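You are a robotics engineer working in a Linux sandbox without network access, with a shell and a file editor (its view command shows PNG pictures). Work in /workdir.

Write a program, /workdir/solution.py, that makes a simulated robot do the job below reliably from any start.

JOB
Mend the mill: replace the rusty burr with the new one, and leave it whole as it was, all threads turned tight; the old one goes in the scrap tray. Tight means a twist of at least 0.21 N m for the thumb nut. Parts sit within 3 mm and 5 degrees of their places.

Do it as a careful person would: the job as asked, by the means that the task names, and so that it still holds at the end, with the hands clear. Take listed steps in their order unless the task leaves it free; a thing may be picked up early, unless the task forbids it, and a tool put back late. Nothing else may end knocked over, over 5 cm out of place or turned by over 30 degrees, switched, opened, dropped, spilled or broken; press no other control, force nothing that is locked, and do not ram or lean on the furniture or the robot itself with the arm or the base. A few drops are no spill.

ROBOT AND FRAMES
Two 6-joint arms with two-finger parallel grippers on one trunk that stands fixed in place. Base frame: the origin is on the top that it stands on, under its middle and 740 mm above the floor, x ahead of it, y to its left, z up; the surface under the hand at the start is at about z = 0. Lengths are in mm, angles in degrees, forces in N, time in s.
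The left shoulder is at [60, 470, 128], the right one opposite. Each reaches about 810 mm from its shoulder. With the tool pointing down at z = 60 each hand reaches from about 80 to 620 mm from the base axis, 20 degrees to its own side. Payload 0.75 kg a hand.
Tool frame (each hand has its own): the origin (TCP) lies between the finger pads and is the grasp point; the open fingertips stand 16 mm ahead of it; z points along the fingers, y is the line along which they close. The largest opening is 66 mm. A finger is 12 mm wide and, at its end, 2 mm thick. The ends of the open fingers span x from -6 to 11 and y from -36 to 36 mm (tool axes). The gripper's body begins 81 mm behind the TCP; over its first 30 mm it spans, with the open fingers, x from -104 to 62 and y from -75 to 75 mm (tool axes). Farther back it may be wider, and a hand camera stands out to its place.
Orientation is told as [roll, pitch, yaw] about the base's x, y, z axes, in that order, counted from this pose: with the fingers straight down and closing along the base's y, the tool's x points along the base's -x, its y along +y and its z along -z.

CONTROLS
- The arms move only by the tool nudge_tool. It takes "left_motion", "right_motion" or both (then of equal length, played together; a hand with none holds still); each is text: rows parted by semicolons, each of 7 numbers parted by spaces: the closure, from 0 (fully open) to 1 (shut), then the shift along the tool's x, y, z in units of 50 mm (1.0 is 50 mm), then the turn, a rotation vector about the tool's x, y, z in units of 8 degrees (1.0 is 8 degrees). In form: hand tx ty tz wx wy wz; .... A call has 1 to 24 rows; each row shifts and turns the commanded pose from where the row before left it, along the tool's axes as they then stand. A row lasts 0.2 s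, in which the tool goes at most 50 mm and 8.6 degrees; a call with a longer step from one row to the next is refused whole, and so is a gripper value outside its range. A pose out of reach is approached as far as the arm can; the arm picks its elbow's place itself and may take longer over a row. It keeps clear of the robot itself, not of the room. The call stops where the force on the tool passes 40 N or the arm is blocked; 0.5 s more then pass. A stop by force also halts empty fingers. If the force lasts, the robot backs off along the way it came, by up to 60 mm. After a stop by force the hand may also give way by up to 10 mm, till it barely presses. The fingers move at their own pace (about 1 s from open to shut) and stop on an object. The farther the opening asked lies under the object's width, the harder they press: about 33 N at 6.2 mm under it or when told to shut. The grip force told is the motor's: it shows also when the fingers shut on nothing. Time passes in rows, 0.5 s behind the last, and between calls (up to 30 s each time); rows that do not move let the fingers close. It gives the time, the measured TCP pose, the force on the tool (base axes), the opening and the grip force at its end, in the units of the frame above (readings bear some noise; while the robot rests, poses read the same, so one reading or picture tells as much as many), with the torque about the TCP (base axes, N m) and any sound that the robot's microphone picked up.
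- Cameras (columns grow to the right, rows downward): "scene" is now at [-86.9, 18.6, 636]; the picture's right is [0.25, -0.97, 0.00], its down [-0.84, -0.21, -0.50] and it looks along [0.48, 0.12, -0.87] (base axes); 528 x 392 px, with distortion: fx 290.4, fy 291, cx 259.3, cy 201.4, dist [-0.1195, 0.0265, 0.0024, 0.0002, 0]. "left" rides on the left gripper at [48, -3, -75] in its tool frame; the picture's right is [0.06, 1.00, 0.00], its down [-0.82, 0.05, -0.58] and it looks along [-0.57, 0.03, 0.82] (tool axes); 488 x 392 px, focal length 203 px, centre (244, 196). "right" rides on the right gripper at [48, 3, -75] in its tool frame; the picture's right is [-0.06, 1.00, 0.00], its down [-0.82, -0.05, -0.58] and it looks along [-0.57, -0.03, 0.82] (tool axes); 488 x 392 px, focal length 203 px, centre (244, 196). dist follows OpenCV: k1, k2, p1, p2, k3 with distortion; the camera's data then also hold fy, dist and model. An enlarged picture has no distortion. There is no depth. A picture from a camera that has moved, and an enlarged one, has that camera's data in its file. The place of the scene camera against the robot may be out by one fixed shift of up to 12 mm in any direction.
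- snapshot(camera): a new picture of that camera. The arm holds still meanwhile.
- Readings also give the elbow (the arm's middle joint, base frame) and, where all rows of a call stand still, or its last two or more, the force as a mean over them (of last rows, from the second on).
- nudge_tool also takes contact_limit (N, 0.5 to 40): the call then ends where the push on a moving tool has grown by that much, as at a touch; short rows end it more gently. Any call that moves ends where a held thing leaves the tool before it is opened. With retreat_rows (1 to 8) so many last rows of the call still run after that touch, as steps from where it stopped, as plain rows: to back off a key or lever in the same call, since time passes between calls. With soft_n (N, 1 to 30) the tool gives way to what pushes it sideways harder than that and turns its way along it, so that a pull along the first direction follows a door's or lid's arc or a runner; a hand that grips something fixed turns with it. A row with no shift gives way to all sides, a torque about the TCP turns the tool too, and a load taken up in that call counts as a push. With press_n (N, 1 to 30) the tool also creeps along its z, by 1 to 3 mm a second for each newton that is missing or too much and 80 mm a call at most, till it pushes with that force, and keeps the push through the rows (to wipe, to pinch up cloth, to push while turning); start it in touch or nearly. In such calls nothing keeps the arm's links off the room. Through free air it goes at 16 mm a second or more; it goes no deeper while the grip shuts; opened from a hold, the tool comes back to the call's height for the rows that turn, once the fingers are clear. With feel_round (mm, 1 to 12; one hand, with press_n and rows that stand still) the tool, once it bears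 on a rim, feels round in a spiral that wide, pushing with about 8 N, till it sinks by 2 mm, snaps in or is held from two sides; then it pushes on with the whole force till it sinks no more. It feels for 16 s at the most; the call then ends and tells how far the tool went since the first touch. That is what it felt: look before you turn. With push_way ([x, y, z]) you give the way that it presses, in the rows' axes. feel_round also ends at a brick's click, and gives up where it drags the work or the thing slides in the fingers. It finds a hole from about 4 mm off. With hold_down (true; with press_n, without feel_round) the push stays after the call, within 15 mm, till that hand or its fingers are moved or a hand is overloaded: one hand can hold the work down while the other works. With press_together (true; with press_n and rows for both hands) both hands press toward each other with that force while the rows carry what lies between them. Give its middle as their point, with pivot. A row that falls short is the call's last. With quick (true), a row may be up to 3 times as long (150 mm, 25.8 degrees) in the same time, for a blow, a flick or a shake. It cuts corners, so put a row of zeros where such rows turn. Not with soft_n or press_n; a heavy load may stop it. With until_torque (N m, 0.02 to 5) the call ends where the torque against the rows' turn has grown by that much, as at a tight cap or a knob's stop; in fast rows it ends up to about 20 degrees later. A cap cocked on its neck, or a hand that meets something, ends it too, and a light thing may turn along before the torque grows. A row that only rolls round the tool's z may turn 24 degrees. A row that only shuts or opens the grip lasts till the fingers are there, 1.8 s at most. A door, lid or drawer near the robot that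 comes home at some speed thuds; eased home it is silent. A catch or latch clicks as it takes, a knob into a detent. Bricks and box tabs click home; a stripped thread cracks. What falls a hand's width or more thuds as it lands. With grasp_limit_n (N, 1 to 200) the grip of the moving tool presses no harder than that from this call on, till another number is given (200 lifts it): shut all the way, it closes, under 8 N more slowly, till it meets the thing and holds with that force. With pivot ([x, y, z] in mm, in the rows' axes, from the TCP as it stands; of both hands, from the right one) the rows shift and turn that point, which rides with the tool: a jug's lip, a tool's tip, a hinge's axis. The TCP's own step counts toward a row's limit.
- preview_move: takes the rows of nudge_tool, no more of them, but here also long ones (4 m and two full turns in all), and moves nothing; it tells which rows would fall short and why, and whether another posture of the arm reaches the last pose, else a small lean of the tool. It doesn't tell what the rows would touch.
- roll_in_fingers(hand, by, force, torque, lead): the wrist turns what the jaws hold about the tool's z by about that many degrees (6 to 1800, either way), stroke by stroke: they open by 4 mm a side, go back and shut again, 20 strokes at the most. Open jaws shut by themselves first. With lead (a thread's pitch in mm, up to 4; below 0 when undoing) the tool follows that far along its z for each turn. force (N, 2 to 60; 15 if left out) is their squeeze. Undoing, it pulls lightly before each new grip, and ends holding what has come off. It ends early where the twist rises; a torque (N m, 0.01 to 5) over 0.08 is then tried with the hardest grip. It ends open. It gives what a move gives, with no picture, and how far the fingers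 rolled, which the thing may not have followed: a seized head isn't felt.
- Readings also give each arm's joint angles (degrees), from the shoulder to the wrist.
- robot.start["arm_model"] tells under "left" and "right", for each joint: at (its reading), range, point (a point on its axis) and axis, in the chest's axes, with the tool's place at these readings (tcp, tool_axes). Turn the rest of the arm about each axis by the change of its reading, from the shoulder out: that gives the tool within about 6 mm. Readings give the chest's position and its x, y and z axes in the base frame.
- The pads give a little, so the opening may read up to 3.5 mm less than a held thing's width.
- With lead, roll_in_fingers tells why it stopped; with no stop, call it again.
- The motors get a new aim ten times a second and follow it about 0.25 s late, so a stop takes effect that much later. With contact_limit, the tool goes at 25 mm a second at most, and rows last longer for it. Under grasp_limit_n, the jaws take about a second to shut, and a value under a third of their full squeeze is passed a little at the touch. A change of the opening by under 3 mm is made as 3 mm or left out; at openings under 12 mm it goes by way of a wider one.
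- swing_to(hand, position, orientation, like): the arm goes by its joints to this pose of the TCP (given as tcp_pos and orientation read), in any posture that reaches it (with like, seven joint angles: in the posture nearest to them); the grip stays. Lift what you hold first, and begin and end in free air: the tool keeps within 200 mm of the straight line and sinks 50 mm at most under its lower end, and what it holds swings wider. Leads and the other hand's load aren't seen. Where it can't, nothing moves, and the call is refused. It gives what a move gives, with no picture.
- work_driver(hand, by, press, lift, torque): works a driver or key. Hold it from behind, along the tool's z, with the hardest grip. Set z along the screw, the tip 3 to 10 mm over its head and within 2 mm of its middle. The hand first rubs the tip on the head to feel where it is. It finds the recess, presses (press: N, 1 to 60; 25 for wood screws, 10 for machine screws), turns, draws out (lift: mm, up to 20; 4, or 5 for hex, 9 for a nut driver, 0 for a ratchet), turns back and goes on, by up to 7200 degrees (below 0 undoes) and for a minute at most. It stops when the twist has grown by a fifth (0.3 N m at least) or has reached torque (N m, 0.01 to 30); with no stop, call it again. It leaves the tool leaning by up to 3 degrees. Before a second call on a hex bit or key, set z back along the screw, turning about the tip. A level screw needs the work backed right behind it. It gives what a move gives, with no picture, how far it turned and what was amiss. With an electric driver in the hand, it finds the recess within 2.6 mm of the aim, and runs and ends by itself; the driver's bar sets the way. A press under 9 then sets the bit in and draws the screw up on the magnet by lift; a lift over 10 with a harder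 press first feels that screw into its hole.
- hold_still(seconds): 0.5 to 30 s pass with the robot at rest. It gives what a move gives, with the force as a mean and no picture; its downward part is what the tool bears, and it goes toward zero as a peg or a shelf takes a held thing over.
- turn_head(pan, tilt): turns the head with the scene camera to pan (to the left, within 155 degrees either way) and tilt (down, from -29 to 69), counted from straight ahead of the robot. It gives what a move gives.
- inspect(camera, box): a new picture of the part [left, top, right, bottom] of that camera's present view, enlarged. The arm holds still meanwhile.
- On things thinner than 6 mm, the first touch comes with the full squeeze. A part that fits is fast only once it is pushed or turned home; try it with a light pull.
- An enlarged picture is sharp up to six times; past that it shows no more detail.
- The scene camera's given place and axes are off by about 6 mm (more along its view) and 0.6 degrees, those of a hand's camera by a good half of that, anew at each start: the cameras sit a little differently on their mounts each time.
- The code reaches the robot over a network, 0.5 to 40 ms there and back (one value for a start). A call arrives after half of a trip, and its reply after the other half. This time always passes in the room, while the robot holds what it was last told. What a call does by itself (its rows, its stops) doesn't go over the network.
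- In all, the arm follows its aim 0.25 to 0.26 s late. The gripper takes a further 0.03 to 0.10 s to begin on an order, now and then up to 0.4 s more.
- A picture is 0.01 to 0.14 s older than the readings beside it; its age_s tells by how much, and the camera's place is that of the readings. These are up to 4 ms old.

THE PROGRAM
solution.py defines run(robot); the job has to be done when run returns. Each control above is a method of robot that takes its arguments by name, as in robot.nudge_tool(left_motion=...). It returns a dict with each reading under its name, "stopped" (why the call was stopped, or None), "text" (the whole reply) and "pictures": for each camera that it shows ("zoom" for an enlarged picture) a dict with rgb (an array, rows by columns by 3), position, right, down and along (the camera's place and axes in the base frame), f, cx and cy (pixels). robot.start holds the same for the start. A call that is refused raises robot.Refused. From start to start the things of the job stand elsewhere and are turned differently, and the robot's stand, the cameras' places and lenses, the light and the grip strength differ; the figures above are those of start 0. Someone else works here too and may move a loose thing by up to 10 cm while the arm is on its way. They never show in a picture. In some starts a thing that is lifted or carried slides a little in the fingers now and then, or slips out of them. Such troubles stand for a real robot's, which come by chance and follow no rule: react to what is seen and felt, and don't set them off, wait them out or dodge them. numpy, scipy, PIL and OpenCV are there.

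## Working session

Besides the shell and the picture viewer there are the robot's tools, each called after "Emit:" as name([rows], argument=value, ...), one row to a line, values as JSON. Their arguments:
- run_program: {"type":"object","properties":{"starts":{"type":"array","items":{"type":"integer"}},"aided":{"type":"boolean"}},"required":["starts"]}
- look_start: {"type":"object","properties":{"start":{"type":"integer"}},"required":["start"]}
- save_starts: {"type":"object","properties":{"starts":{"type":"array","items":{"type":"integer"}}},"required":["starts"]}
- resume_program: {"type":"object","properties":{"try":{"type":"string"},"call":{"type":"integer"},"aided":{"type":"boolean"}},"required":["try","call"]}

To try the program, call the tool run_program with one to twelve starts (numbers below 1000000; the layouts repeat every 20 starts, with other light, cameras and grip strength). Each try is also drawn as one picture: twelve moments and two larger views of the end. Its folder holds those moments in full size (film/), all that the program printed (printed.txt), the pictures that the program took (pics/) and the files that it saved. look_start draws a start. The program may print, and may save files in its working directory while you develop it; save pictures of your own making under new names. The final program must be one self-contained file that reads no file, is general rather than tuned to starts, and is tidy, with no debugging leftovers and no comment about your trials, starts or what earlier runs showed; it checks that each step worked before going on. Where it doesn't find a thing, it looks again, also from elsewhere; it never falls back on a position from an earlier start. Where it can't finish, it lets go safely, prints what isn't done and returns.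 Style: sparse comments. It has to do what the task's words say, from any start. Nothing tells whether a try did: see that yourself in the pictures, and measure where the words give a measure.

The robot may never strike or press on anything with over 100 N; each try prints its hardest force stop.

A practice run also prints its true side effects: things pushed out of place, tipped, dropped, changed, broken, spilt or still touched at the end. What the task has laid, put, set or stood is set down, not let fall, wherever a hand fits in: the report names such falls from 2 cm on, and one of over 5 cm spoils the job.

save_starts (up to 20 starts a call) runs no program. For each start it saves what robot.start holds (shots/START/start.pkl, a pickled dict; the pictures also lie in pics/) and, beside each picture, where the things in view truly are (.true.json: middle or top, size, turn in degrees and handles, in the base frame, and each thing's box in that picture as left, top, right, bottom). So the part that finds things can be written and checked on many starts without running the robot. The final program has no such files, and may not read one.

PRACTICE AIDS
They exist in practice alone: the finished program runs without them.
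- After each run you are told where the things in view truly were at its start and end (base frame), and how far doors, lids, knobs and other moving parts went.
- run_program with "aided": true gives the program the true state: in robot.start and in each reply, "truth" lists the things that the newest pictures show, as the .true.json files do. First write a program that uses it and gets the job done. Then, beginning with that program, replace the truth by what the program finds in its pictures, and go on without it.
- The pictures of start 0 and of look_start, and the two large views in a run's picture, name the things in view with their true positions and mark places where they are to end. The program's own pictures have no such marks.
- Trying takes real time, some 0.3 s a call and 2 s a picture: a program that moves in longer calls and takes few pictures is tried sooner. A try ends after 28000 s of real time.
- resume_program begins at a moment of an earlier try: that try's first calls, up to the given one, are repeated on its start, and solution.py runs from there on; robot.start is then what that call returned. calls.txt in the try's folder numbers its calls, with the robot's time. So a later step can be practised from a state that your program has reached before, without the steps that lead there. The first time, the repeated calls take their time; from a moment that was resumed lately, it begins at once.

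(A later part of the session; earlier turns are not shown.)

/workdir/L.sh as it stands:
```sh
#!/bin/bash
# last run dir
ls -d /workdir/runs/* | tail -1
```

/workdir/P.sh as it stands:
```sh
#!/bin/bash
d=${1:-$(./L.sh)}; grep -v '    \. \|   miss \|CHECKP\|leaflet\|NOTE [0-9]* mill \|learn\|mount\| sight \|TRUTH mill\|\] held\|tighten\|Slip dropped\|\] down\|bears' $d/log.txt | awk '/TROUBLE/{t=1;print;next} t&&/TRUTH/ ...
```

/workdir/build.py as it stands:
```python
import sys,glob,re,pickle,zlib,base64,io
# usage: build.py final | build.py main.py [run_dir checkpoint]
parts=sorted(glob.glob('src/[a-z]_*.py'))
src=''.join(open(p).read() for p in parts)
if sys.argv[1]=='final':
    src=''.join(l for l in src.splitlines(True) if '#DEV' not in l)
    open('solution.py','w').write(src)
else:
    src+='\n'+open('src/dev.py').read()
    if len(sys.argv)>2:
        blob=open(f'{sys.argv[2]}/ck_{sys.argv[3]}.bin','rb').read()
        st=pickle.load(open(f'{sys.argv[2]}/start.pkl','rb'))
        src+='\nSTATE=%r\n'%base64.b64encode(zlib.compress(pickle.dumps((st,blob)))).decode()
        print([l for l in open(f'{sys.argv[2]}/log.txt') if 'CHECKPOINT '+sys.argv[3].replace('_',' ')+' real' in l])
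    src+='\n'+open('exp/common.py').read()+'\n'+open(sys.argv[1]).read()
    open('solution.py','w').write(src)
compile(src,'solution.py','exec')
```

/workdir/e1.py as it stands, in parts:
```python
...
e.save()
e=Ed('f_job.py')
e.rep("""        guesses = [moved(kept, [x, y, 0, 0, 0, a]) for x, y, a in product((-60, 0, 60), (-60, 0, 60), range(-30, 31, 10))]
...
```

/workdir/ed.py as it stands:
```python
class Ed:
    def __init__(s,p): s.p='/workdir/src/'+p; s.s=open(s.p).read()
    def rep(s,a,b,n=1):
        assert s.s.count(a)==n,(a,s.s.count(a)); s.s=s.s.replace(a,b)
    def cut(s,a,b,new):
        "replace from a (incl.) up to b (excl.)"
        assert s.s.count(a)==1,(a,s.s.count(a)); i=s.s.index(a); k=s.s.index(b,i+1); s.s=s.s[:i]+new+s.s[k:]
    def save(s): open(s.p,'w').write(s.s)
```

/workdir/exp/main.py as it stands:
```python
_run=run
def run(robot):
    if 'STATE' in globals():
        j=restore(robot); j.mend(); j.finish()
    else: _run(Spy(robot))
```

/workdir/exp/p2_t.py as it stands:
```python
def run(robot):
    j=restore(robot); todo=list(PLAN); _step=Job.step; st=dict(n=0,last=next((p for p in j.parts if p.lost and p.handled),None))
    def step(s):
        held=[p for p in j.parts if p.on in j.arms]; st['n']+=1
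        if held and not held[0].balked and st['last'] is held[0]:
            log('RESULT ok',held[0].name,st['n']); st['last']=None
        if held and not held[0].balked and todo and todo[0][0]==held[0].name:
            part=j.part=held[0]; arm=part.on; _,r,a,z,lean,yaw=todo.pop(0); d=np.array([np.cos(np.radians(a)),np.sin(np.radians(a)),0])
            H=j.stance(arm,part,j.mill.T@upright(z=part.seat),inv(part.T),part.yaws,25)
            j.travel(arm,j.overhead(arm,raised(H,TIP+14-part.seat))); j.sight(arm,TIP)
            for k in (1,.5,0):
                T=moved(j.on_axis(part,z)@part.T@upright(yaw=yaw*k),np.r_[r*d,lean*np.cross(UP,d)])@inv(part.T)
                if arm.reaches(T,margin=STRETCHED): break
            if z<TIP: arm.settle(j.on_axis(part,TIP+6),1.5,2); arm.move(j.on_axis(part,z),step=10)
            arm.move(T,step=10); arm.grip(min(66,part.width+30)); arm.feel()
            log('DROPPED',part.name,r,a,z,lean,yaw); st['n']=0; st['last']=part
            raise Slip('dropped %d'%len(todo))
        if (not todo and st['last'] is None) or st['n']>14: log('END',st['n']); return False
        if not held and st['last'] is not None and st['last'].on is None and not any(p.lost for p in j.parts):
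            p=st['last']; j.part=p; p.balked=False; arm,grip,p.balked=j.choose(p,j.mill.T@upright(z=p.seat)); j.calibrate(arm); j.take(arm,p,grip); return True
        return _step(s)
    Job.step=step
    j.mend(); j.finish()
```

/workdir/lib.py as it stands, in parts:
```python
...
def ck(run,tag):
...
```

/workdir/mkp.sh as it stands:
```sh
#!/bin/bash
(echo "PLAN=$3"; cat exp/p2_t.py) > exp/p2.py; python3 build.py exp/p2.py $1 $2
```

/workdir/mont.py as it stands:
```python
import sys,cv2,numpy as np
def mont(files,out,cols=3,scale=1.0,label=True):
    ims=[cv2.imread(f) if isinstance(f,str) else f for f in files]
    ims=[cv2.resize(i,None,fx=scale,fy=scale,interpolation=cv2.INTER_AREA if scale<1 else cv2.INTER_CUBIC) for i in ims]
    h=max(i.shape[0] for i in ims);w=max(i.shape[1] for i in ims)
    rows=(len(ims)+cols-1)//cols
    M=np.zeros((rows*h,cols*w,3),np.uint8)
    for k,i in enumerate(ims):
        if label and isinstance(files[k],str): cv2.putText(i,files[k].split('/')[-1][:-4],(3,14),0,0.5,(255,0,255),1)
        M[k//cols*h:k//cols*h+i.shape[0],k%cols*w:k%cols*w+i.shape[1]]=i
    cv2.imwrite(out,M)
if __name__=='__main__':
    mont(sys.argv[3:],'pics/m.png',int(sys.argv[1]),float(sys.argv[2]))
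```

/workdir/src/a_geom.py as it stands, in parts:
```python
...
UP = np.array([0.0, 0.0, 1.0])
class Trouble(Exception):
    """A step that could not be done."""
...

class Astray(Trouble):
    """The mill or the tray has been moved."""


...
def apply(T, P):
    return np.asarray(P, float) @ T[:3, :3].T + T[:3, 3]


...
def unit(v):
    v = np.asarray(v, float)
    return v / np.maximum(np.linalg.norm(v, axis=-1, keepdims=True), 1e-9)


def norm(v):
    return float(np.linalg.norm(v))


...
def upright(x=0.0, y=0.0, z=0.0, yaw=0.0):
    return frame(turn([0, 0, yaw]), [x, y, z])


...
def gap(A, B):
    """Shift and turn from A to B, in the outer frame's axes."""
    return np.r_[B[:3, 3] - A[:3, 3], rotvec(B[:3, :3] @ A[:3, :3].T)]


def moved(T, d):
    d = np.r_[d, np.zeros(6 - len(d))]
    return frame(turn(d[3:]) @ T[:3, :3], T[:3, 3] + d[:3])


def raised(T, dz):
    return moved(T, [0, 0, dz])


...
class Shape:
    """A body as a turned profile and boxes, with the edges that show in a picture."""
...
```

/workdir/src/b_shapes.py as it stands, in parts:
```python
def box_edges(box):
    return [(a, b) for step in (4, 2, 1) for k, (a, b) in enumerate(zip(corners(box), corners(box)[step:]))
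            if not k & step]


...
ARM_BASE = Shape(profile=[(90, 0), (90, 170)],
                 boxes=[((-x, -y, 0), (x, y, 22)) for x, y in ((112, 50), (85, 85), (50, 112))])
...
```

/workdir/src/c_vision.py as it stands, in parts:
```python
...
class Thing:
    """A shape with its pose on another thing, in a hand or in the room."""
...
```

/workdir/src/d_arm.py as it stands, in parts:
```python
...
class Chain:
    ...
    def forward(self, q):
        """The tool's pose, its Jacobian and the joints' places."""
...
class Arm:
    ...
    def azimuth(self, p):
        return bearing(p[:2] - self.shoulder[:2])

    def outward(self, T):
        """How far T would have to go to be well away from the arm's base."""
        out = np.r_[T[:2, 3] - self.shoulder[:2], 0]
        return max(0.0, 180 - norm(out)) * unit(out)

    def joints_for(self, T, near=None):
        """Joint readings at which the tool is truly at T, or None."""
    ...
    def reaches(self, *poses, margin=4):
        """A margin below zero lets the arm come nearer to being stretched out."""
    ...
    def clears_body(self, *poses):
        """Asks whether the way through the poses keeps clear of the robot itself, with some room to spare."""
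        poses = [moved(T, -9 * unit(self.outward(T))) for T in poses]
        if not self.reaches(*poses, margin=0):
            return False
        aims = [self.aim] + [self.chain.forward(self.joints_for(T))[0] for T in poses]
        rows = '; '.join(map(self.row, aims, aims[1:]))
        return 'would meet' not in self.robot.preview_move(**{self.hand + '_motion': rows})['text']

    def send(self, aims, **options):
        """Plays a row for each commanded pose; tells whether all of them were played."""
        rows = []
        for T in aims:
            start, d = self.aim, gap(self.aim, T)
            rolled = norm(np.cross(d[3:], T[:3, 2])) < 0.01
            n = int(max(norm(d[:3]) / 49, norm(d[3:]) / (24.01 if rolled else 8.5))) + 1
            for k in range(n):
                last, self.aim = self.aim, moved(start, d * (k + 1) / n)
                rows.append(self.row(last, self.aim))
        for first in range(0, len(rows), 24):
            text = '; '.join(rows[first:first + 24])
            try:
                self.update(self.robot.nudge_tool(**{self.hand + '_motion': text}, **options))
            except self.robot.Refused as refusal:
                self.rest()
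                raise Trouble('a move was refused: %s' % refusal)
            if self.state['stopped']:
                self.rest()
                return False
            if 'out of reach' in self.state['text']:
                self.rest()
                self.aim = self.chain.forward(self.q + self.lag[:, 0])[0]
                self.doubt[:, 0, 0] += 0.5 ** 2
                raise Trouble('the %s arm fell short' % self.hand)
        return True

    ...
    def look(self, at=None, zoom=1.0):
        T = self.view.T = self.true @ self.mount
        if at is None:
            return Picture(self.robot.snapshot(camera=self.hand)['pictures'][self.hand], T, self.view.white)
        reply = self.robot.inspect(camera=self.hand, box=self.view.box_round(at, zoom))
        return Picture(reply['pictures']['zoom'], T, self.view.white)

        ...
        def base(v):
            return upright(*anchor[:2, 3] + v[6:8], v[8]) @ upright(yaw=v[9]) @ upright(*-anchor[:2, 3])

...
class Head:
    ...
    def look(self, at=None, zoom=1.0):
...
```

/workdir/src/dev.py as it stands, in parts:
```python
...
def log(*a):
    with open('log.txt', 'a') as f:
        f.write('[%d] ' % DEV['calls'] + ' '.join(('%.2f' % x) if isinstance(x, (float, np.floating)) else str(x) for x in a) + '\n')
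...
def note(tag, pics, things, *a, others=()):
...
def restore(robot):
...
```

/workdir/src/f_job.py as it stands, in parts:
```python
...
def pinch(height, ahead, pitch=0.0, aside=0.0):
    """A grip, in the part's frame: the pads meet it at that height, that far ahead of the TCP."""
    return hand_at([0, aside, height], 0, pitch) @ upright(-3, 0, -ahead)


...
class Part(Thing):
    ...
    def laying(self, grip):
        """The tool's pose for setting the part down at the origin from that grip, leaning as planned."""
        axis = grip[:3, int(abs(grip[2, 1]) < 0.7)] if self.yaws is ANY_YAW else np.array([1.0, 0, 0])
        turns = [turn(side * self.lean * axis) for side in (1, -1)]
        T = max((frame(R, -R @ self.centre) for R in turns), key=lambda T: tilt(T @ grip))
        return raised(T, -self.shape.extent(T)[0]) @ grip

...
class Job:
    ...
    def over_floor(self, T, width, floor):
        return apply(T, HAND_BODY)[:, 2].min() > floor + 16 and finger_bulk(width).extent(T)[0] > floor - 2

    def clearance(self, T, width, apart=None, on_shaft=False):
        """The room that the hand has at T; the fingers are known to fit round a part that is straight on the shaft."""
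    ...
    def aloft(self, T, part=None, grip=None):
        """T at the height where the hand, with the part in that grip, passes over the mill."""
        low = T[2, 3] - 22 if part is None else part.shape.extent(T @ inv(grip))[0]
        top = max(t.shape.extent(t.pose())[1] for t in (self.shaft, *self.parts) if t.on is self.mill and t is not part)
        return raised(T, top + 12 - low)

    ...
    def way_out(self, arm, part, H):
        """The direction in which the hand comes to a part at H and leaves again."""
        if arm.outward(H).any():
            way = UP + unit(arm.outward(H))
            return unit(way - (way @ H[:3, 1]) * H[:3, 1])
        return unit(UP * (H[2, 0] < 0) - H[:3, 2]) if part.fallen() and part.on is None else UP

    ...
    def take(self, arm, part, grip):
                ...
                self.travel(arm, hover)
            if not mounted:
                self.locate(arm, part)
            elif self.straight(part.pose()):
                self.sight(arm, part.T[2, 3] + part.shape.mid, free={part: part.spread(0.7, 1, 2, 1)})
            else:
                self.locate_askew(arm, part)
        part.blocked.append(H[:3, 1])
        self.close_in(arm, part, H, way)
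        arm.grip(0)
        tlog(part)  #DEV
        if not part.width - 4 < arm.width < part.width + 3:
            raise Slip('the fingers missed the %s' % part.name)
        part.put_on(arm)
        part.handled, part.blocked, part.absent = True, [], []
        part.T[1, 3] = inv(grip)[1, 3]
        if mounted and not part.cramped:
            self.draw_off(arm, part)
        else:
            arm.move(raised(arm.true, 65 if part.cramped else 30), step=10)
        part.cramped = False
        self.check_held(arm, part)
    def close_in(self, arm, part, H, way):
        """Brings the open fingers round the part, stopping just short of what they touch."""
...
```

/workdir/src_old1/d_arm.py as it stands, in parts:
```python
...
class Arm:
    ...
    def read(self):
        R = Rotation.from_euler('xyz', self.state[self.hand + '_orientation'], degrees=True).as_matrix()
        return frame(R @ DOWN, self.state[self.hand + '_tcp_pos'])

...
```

```bash
cd /workdir && ./P.sh | head -90
```

```text
[102] 18 inspect nut 0.39 0.34 [1.36 -1.23 186.82 0.33 -0.93 0.] True
[102] TRUTH nut [73.0, -349.0, 8.0] 31.00 0
   (5 low)
[119] 28 recognise nut 0.59 [84.63 -339.98 2.86] 0.23 
   (1 low)
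[154] TROUBLE Awkward the nut is out of reach thumb nut
[158] 31 recognise nut 0.47 [84.62 -339.96 2.85] 0.21 
[159] 32 recognise nut 0.46 [84.6 -340.21 2.47] 0.20 
   (2 low)
[164] 35 recognise nut 0.76 [82.01 -334.64 0.77] 1.38 
[180] 36 locate nut 0.70 [87.79 -341.04 -0.06] 0.21
[180] 37 locate nut 0.44 [87.75 -341.17 20.88] 179.50
[185] TROUBLE Awkward the nut needs another grip thumb nut
[213] TROUBLE Awkward the nut is out of reach thumb nut
[219] 39 recognise nut 0.65 [82.44 -335.59 2.11] 0.67 
[220] 40 recognise nut 0.66 [82.47 -335.66 2.01] 0.65 
[262] 41 locate nut 0.72 [87.84 -340.96 -0.07] 0.28
[262] 42 locate nut 0.45 [87.75 -341.03 20.91] 179.66
[269] TROUBLE Awkward the nut needs another grip thumb nut
[297] TROUBLE Awkward the nut is out of reach thumb nut
[303] 44 recognise nut 0.53 [82.48 -335.67 2.04] 0.63 
[304] 45 recognise nut 0.53 [82.47 -335.65 2.07] 0.64 
[307] 46 recognise nut 0.53 [82.47 -335.65 2.06] 0.63 
[308] 47 recognise nut 0.53 [82.47 -335.65 2.07] 0.65 
   (5 low)
[318] 53 recognise nut 0.46 [528.21 742.96 10.46] 45.83 
   (25 low)
[382] 85 recognise nut 0.51 [269.66 -497.48 6.24] 14.13 
[383] 86 recognise nut 0.55 [314.08 -526.62 5.84] 24.98 
[384] 87 recognise nut 0.52 [331.5 -561.5 24.02] 150.75 
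   (1 low)
[388] 89 recognise nut 0.47 [670.28 -810.85 25.69] 159.04 
[389] 90 recognise nut 0.49 [331.5 -559.96 23.85] 149.01 
[392] 91 recognise nut 0.49 [276.35 -496.01 23.62] 148.78 
   (1 low)
[394] 93 recognise nut 0.50 [274.84 -491.74 26.83] 154.63 
   (1 low)
[398] 95 recognise nut 0.55 [307.83 -531.7 5.72] 23.41 
[399] 96 recognise nut 0.50 [268.26 -490.42 7.65] 29.05 
   (3 low)
[407] 100 recognise nut 0.47 [584.6 -245.69 12.63] 58.29 
   (2 low)
[410] TROUBLE Trouble the nut was not found None
   (2 low)
[418] 106 recognise nut 0.52 [315.54 -533.84 8.67] 43.50 
   (1 low)
[422] 108 recognise nut 0.52 [82.02 -334.46 0.72] 1.34 
[423] 109 recognise nut 0.52 [82.02 -334.49 0.69] 1.34 
   (11 low)
[443] 121 recognise nut 0.48 [318.79 -531.93 8.84] 43.42 
   (2 low)
[448] 124 recognise nut 0.47 [467.93 658.67 6.76] 40.78 
   (1 low)
[452] 126 recognise nut 0.49 [514.09 658.97 7.85] 41.28 
   (5 low)
[462] 132 recognise nut 0.50 [474.29 640.95 24.19] 159.55 
   (8 low)
[480] 141 recognise nut 0.48 [264.92 -490.88 7.3] 19.87 
[481] 142 recognise nut 0.49 [616.78 -790.05 6.37] 16.67 
[482] 143 recognise nut 0.50 [324.98 -565.07 5.96] 21.54 
[485] 144 recognise nut 0.49 [670.02 -806.44 25.78] 159.60 
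[486] 145 recognise nut 0.55 [486.29 -741.97 6.14] 24.21 
[487] 146 recognise nut 0.46 [305.18 -525.16 5.56] 25.81 
   (1 low)
[491] 148 recognise nut 0.61 [240.34 -533.76 5.49] 23.24 
   (1 low)
[497] 150 locate nut 0.29 [230.88 -545.23 2.91] 22.68
[497] 151 locate nut 0.25 [230.54 -552.69 31.8] 152.56
[497] 152 recognise nut 0.50 [239.24 -551.64 16.76] 93.15 
[498] 153 locate nut 0.40 [239.09 -552.18 15.81] 94.26
[498] 154 locate nut 0.34 [232.74 -532.6 20.57] 82.75
[498] TROUBLE Awkward the nut is not where it was thumb nut
   (2 low)
[506] 158 recognise nut 0.48 [316.2 -533.8 8.65] 43.15 
[507] 159 recognise nut 0.47 [294.97 -505.23 10.37] 46.54 
[510] 160 recognise nut 0.52 [82.01 -334.61 0.7] 1.34 
   (10 low)
[529] 171 recognise nut 0.45 [309.97 -533.27 6.28] 21.45 
[530] 172 recognise nut 0.45 [310.72 -533.08 6.05] 22.29 
   (11 low)
[550] 184 recognise nut 0.45 [474.58 649.62 5.29] 23.97 
   (8 low)
[568] 193 recognise nut 0.45 [245.22 -502.19 3.3] 4.60 
[569] 194 recognise nut 0.52 [306.6 -529.14 5.77] 25.99 
[570] 195 recognise nut 0.54 [612.74 -789.73 5.82] 18.34 
[573] 196 recognise nut 0.52 [331.43 -563.3 23.08] 149.14 
[574] 197 recognise nut 0.47 [669.98 -811.79 25.72] 159.44 
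[575] 198 recognise nut 0.46 [541. -756.85 3.4] 10.12 
[578] 199 recognise nut 0.54 [345.47 -560.48 4.58] 21.30 
[579] 200 recognise nut 0.53 [295.43 -493.36 25.98] 151.12 
```

```bash
cd /workdir && grep CHECKP runs/068_start1514/log.txt | head -6 && cat > t33.py <<'E'
from lib import *
j=ck('runs/068_start1514','step185'); p=j.nut; arm=[a for a in j.arms if a.hand=='right'][0]
print(p.T[:3,3],arm.base[:3,3],apply(arm.base,arm.shoulder),arm.chain.range.tolist())
az=arm.azimuth(p.T[:3,3])
for h,a in ((10.5,7.5),(9,12.5)):
  for lean in (15,25,35,45,55):
    g=pinch(h,a,-lean); H=upright(*p.T[:3,3],az)@g; top=j.aloft(H,p,g); hov=moved(H,55*j.way_out(arm,p,H)); t2=raised(hov,top[2,3]-hov[2,3])
    q=lambda T:(arm.joints_for(T) if arm.joints_for(T) is not None else np.zeros(6)).round(0)[1:5]
    print(h,lean,'floor',j.over_floor(p.laying(g),43,1),'clr %.0f'%j.clearance(H,43,p),'reach',[arm.reaches(T,margin=0) for T in (H,hov,top,t2)],q(H),q(top),q(t2))
E
python3 t33.py
```

```text
[98] CHECKPOINT step98 real 1
[120] CHECKPOINT step120 real 48
[154] CHECKPOINT step154 real 64
[164] CHECKPOINT step164 real 81
[185] CHECKPOINT step185 real 96
[213] CHECKPOINT step213 real 109
[  87.79 -341.04   -0.06] [-0.56  9.43 -1.07] [  62.98 -460.09  126.83] [[-175.0, 175.0], [-104.0, 70.0], [2.0, 178.0], [-175.0, 175.0], [-105.0, 126.0], [-175.0, 175.0]]
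10.5 15 floor True clr 2 reach [True, True, True, True] [-16. 153.   2.  61.] [-34. 121.   2. 112.] [-27. 116.   2. 110.]
10.5 25 floor True clr 1 reach [True, True, True, True] [ -6. 148.   2.  67.] [-28. 119.   2. 117.] [-20. 113.   2. 116.]
10.5 35 floor False clr 0 reach [True, True, True, True] [  2. 143.   2.  73.] [-22. 118.   2. 122.] [-14. 111.   2. 122.]
10.5 45 floor False clr 0 reach [True, True, False, False] [ 11. 138.   2.  80.] [-16. 117.   2. 127.] [ -8. 110.   2. 127.]
10.5 55 floor False clr 0 reach [True, True, False, False] [ 19. 133.   2.  86.] [-10. 117.   2. 131.] [ -3. 109.   2. 132.]
9 15 floor True clr 3 reach [True, True, True, True] [-16. 153.   2.  62.] [-34. 120.   2. 113.] [-27. 115.   2. 110.]
9 25 floor True clr 3 reach [True, True, True, True] [ -7. 147.   2.  68.] [-27. 118.   2. 118.] [-20. 112.   2. 116.]
9 35 floor True clr 3 reach [True, True, True, True] [  2. 142.   2.  74.] [-21. 117.   2. 123.] [-14. 110.   2. 122.]
9 45 floor False clr 0 reach [True, True, False, False] [ 11. 137.   2.  81.] [-15. 116.   2. 127.] [ -8. 109.   2. 127.]
9 55 floor False clr 0 reach [True, True, False, False] [ 19. 133.   2.  87.] [ -9. 116.   2. 132.] [ -2. 108.   2. 132.]
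```

```bash
cd /workdir && cat > exp/q2.py <<'E'
def run(robot):
    import re
    j=restore(robot); arm=[a for a in j.arms if a.hand=='right'][0]; p=j.nut; az=arm.azimuth(p.T[:3,3])
    log(arm.true[:3,3], arm.aim[:3,3], arm.read[:3,3])
    for lean in (10,20,30,40):
      for dy in (0,-20,20):
        g=pinch(9,12.5,-lean); H=upright(*p.T[:3,3],az+dy)@g; top=j.aloft(H,p,g); hov=moved(H,55*j.way_out(arm,p,H)); t2=raised(hov,top[2,3]-hov[2,3])
        out=[]
        for shift in (0,5,9):
            poses=[moved(T,-shift*unit(arm.outward(T))) for T in (t2,hov,H)]
            aims=[arm.aim]+[arm.chain.forward(arm.joints_for(T))[0] for T in poses]
            t=robot.preview_move(right_motion='; '.join(map(arm.row,aims,aims[1:])))['text']
            out.append(' '.join('r%s:%s%s'%(a,c,'b' if 'body' in b else '?') for a,b,c in re.findall(r'row (\d): ([^;]*); short by ([\d.]+)',t)) or 'ok')
        log(lean,dy,'clr %.0f'%j.clearance(H,43,p),out)
    pic=j.head.look(); pic=j.head.look(p.T[:3,3],4); note('base',[pic],[Thing('b',Shape(lines=[l for b in ARM_BASE.boxes for l in box_edges(b)]),arm.base@upright(*arm.shoulder[:2]))])
E
python3 build.py exp/q2.py runs/068_start1514 step185
```

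```text
['[185] CHECKPOINT step185 real 96\n']
```

Emit:
resume_program(try="068_start1514", call=185, aided=false)

```text
start 1514: the program ran to its end; ended at 229 s after 38 calls; force stops 0; side effects: none; picture: runs/069_start1514/film.png
truly, at the start (base frame, mm): coffee mill middle [204.0, -19.0, 99.0], turned -122.0 degrees; new burr middle [258.0, 172.0, 23.0], turned 141.0 degrees; ring burr middle [204.0, -19.0, 110.0], turned -122.0 degrees; bean hopper middle [204.0, -19.0, 145.0], turned -122.0 degrees; mill crank middle [182.0, -55.0, 196.0], turned -122.0 degrees; thumb nut middle [204.0, -19.0, 196.0], turned -122.0 degrees; rusty burr middle [204.0, -19.0, 111.0], turned -122.0 degrees; mill scrap top [279.0, -213.0, 4.0], turned -83.0 degrees; scrap tray middle [279.0, -213.0, 12.0], turned -83.0 degrees; coffee mill leaflet middle [516.0, -20.0, 133.0], turned -70.0 degrees; spare part board middle [260.0, 197.0, 5.0], turned -114.0 degrees
truly, at the end (base frame, mm): coffee mill middle [204.0, -19.0, 99.0], turned -122.0 degrees; new burr middle [258.0, 172.0, 23.0], turned 141.0 degrees; ring burr middle [204.0, -19.0, 110.0], turned -122.0 degrees; bean hopper middle [204.0, -19.0, 145.0], turned -122.0 degrees; mill crank middle [181.0, -55.0, 193.0], turned -122.0 degrees; thumb nut middle [73.0, -349.0, 8.0], turned 31.0 degrees; rusty burr middle [204.0, -19.0, 111.0], turned -122.0 degrees; mill scrap top [279.0, -213.0, 4.0], turned -83.0 degrees; scrap tray middle [279.0, -213.0, 12.0], turned -83.0 degrees; spare part board middle [260.0, 197.0, 5.0], turned -114.0 degrees
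```

```bash
cd /workdir && cut -c1-200 $(./L.sh)/log.txt; python3 mont.py 2 1.2 $(./L.sh)/*base.jpg runs/068_start1514/n036_0*.jpg
```

```text
[185] [  95.27 -295.22   57.42] [  82.34 -317.77   58.81] [  87.  -316.    63.1]
[185] 10 0 clr 0 ['r3:7.0b', 'r3:13.0b', 'r3:16.0b']
[185] 10 -20 clr -8 ['r3:22.0b', 'r3:28.0b', 'r3:33.0b']
[185] 10 20 clr -8 ['r3:21.0b', 'r3:26.0b', 'r3:30.0b']
[185] 20 0 clr 3 ['ok', 'r3:3.0b', 'r3:10.0b']
[185] 20 -20 clr -4 ['r3:10.0b', 'r3:17.0b', 'r3:24.0b']
[185] 20 20 clr 4 ['r3:12.0b', 'r3:20.0b', 'r3:28.0b']
[185] 30 0 clr 3 ['ok', 'ok', 'r3:7.0b']
[185] 30 -20 clr -4 ['r3:5.0b', 'r3:13.0b', 'r3:22.0b']
[185] 30 20 clr 4 ['r3:8.0b', 'r3:21.0b', 'r3:27.0b']
[185] 40 0 clr 0 ['ok', 'ok', 'ok']
[185] 40 -20 clr 0 ['ok', 'r3:12.0b', 'r3:20.0b']
[185] 40 20 clr 0 ['r3:4.0b', 'r3:19.0b', 'r3:24.0b']
[187] NOTE 38 base
```

View /workdir/pics/m.png

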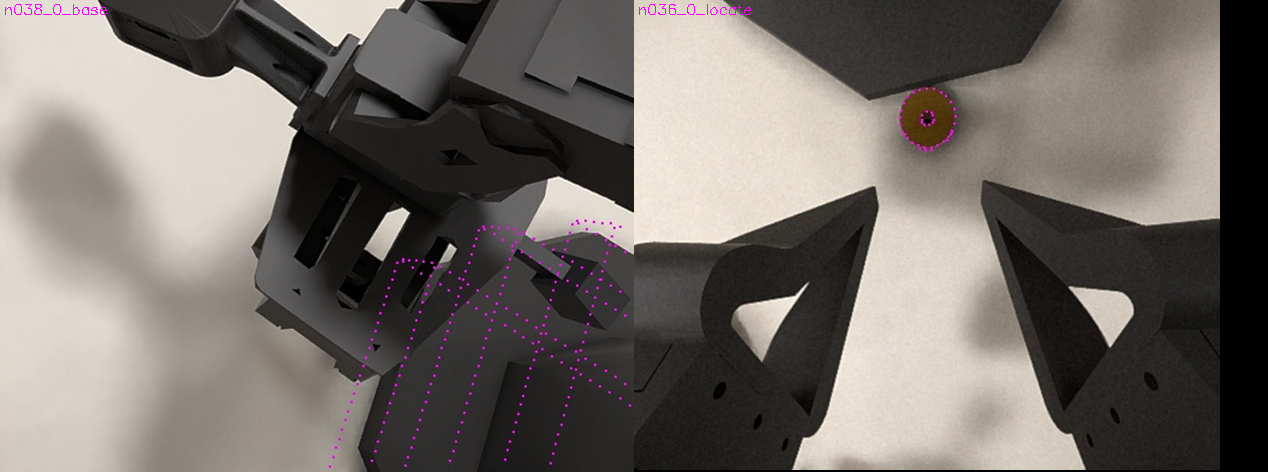

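```bash
cd /workdir && python3 - <<'E'
from ed import Ed
e=Ed('a_geom.py')
e.rep('''class Astray(Trouble):''','''class Short(Trouble):
    """An arm went only as far as it can."""


class Astray(Trouble):''')
e.save()
e=Ed('d_arm.py')
e.rep("moved(T, -9 * unit","moved(T, -5 * unit")
e.rep("raise Trouble('the %s arm fell short'","raise Short('the %s arm fell short'")
e.save()
e=Ed('f_job.py')
e.rep('''        self.close_in(arm, part, H, way)
''','''        try:
            self.close_in(arm, part, H, way)
        except Short:
            if norm(gap(arm.true, H)[:3]) > 7:
                raise
''')
e.save()
E
./mkp.sh runs/068_start1514 step120 "[('thumb nut',25,90,215,10,0),('thumb nut',30,0,210,0,0),('thumb nut',22,180,215,25,0),('thumb nut',30,135,225,10,0)]"; sed -i 's/if p.lost and p.handled),None)/if p.on is None and p.handled and PLAN and p.name==PLAN[0][0]),None)/' exp/p2_t.py; ./mkp.sh runs/068_start1514 step120 "[('thumb nut',25,90,215,10,0),('thumb nut',30,0,210,0,0),('thumb nut',22,180,215,25,0),('thumb nut',30,135,225,10,0)]"
```

```text
['[120] CHECKPOINT step120 real 48\n']
['[120] CHECKPOINT step120 real 48\n']
```

Emit:
resume_program(try="068_start1514", call=120, aided=true)

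```text
start 1514: the program ran to its end; ended at 571 s after 254 calls; force stops 0; side effects: none; picture: runs/070_start1514/film.png
truly, at the start (base frame, mm): coffee mill middle [204.0, -19.0, 99.0], turned -122.0 degrees; new burr middle [258.0, 172.0, 23.0], turned 141.0 degrees; ring burr middle [204.0, -19.0, 110.0], turned -122.0 degrees; bean hopper middle [204.0, -19.0, 145.0], turned -122.0 degrees; mill crank middle [182.0, -55.0, 196.0], turned -122.0 degrees; thumb nut middle [204.0, -19.0, 196.0], turned -122.0 degrees; rusty burr middle [204.0, -19.0, 111.0], turned -122.0 degrees; mill scrap top [279.0, -213.0, 4.0], turned -83.0 degrees; scrap tray middle [279.0, -213.0, 12.0], turned -83.0 degrees; coffee mill leaflet middle [516.0, -20.0, 133.0], turned -70.0 degrees; spare part board middle [260.0, 197.0, 5.0], turned -114.0 degrees
truly, at the end (base frame, mm): coffee mill middle [204.0, -19.0, 99.0], turned -122.0 degrees; new burr middle [59.0, 133.0, 14.0], turned 110.0 degrees; ring burr middle [417.0, -255.0, 17.0], turned -141.0 degrees; bean hopper middle [370.0, -391.0, 26.0], turned 179.0 degrees; mill crank middle [56.0, -175.0, 18.0], turned 80.0 degrees; thumb nut middle [130.0, -237.0, 8.0], turned 42.0 degrees; rusty burr middle [277.0, -211.0, 18.0], turned 177.0 degrees; mill scrap top [279.0, -212.0, 4.0], turned -83.0 degrees; small yellow t-shirt middle [298.0, -611.0, 32.0], its own corners (two of the hem, then the upper outer ends) [[219.0, -615.0, 1.0], [291.0, -607.0, 1.0], [347.0, -709.0, 1.0], [244.0, -534.0, 1.0]], the middle of its top edge [382.0, -633.0, 5.0], 21% lying open; scrap tray middle [279.0, -212.0, 12.0], turned -83.0 degrees; spare part board middle [260.0, 197.0, 5.0], turned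 -114.0 degrees
a pose is out of reach
Not done: the new burr is not in its place; the ring burr is not in its place; the hopper is not in its place; the crank is not in its place; the thumb nut is not in its place; the thumb nut is not tight
```

```bash
cd /workdir && ./P.sh | head -70
```

```text
[147] 30 locate nut 0.70 [87.83 -340.91 -0.11] 0.57
[147] 31 locate nut 0.44 [87.64 -341.05 20.88] 179.26
[152] TRUTH nut [73.0, -349.0, 8.0] 32.00 0
[167] TRUTH nut [131.0, -253.0, 8.0] 62.00 0
[170] 32 locate nut 0.81 [145.23 -244.87 0.36] 0.17
[170] 33 locate nut 0.51 [145.21 -244.87 21.22] 179.62
[173] TRUTH nut [131.0, -253.0, 8.0] 62.00 0
[174] RESULT ok nut 4
[178] TROUBLE Trouble a pose is out of reach nut
[322] 43 tray 1.82 0.85 [2.46 -0.59 -0.49 0. 0. 0.59]
[333] TRUTH rusty burr [277.0, -211.0, 18.0] 177.00 0
[354] 50 locate new burr 0.68 [267.99 182.27 9.9] 0.50
[357] TRUTH new burr [258.0, 171.0, 23.0] 140.00 0
[358] END 15
[371] TRUTH new burr [59.0, 133.0, 14.0] 110.00 0
```

```bash
cd /workdir && python3 - <<'E'
p='/workdir/exp/p2_t.py'; s=open(p).read()
s=s.replace("np.r_[r*d,lean*np.cross(UP,d)]","np.r_[r*d,k*lean*np.cross(UP,d)]").replace("for k in (1,.5,0):","for k in (1,.5,0,-.5,-1):")
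s=s.replace("""        if not held and st['last'] is not None""","""        if not held and todo and st['last'] is None: st['last']=next(p for p in j.parts if p.name==todo[0][0]); st['n']=0
        if not held and st['last'] is not None""")
open(p,'w').write(s)
E
./mkp.sh runs/070_start1514 step174 "[('thumb nut',25,90,215,10,0),('thumb nut',30,0,210,0,0),('thumb nut',22,180,215,25,0),('thumb nut',30,135,225,10,0)]"
```

```text
['[174] CHECKPOINT step174 real 270\n']
```

Emit:
resume_program(try="070_start1514", call=174, aided=true)

```text
start 1514: the program ran to its end; ended at 274 s after 13 calls; force stops 0; side effects: none; picture: runs/071_start1514/film.png
truly, at the start (base frame, mm): coffee mill middle [204.0, -19.0, 99.0], turned -122.0 degrees; new burr middle [258.0, 172.0, 23.0], turned 141.0 degrees; ring burr middle [204.0, -19.0, 110.0], turned -122.0 degrees; bean hopper middle [204.0, -19.0, 145.0], turned -122.0 degrees; mill crank middle [182.0, -55.0, 196.0], turned -122.0 degrees; thumb nut middle [204.0, -19.0, 196.0], turned -122.0 degrees; rusty burr middle [204.0, -19.0, 111.0], turned -122.0 degrees; mill scrap top [279.0, -213.0, 4.0], turned -83.0 degrees; scrap tray middle [279.0, -213.0, 12.0], turned -83.0 degrees; coffee mill leaflet middle [516.0, -20.0, 133.0], turned -70.0 degrees; spare part board middle [260.0, 197.0, 5.0], turned -114.0 degrees
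truly, at the end (base frame, mm): coffee mill middle [204.0, -19.0, 99.0], turned -122.0 degrees; new burr middle [258.0, 172.0, 23.0], turned 141.0 degrees; ring burr middle [204.0, -19.0, 110.0], turned -123.0 degrees; bean hopper middle [204.0, -19.0, 145.0], turned -122.0 degrees; mill crank middle [181.0, -55.0, 193.0], turned -122.0 degrees; thumb nut middle [195.0, 3.0, 140.0], turned 116.0 degrees; rusty burr middle [204.0, -19.0, 111.0], turned -122.0 degrees; mill scrap top [279.0, -213.0, 4.0], turned -83.0 degrees; small yellow t-shirt middle [298.0, -611.0, 32.0], its own corners (two of the hem, then the upper outer ends) [[219.0, -615.0, 1.0], [291.0, -607.0, 1.0], [347.0, -709.0, 1.0], [244.0, -534.0, 1.0]], the middle of its top edge [382.0, -633.0, 5.0], 21% lying open; scrap tray middle [279.0, -213.0, 12.0], turned -83.0 degrees; spare part board middle [260.0, 197.0, 5.0], turned -114.0 degrees
dropped 3
a pose is out of reach
a pose is out of reach
a pose is out of reach
Not done: the new burr is not in its place; the ring burr is not in its place; the hopper is not in its place; the crank is not in its place; the thumb nut is not in its place; the thumb nut is not tight; the rusty burr is not seen in the scrap tray
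```

```bash
cd /workdir && ./P.sh | head -80
```

```text
[181] DROPPED nut 25 90 215 10 0
[181] TRUTH rusty burr [204.0, -19.0, 111.0] -122.00 0
[181] TRUTH new burr [258.0, 172.0, 23.0] 141.00 0
[181] TRUTH ring burr [204.0, -19.0, 110.0] -123.00 0
[181] TRUTH hopper [204.0, -19.0, 145.0] -122.00 0
[181] TRUTH crank [181.0, -55.0, 193.0] -122.00 5
[181] TRUTH nut [195.0, 3.0, 140.0] 116.00 23
[182] TROUBLE Trouble a pose is out of reach nut
[183] TROUBLE Trouble a pose is out of reach nut
[184] TROUBLE Trouble a pose is out of reach nut
```

```bash
cd /workdir && ls && wc -l src/*.py && ./L.sh
```

```text
D.sh
D2.sh
L.sh
P.sh
S.sh
T.sh
U.sh
b1.py
b2.py
b3.py
bench.pkl
bench_out.pkl
build.py
cal.pkl
cs.pkl
e1.py
ed.py
exp
final_v1.py
geo1.py
geo2.py
geo3.py
geo4.py
kin.py
lib.py
miss.py
mkdrop.sh
mkp.sh
mont.py
o1.txt
o2.txt
pics
raw.py
runs
seg.py
shapes.py
shots
solution.py
src
src_old1
src_old2
src_old3
src_old4
src_old5
src_old6
src_old7
src_old8
st.py
start0
t1.py
t10.py
t11.py
t12.py
t13.py
t14.py
t15.py
t16.py
t17.py
t18.py
t19.py
t2.py
t20.py
t21.py
t22.py
t23.py
t24.py
t25.py
t26.py
t27.py
t28.py
t29.py
t3.py
t30.py
t31.py
t32.py
t33.py
t4.py
t5.py
t6.py
t7.py
t8.py
t9.py
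tt.py
vis.py
   248 src/a_geom.py
    44 src/b_shapes.py
   248 src/c_vision.py
   307 src/d_arm.py
    75 src/dev.py
    55 src/e_table.py
  1067 src/f_job.py
  2044 total
/workdir/runs/071_start1514
```

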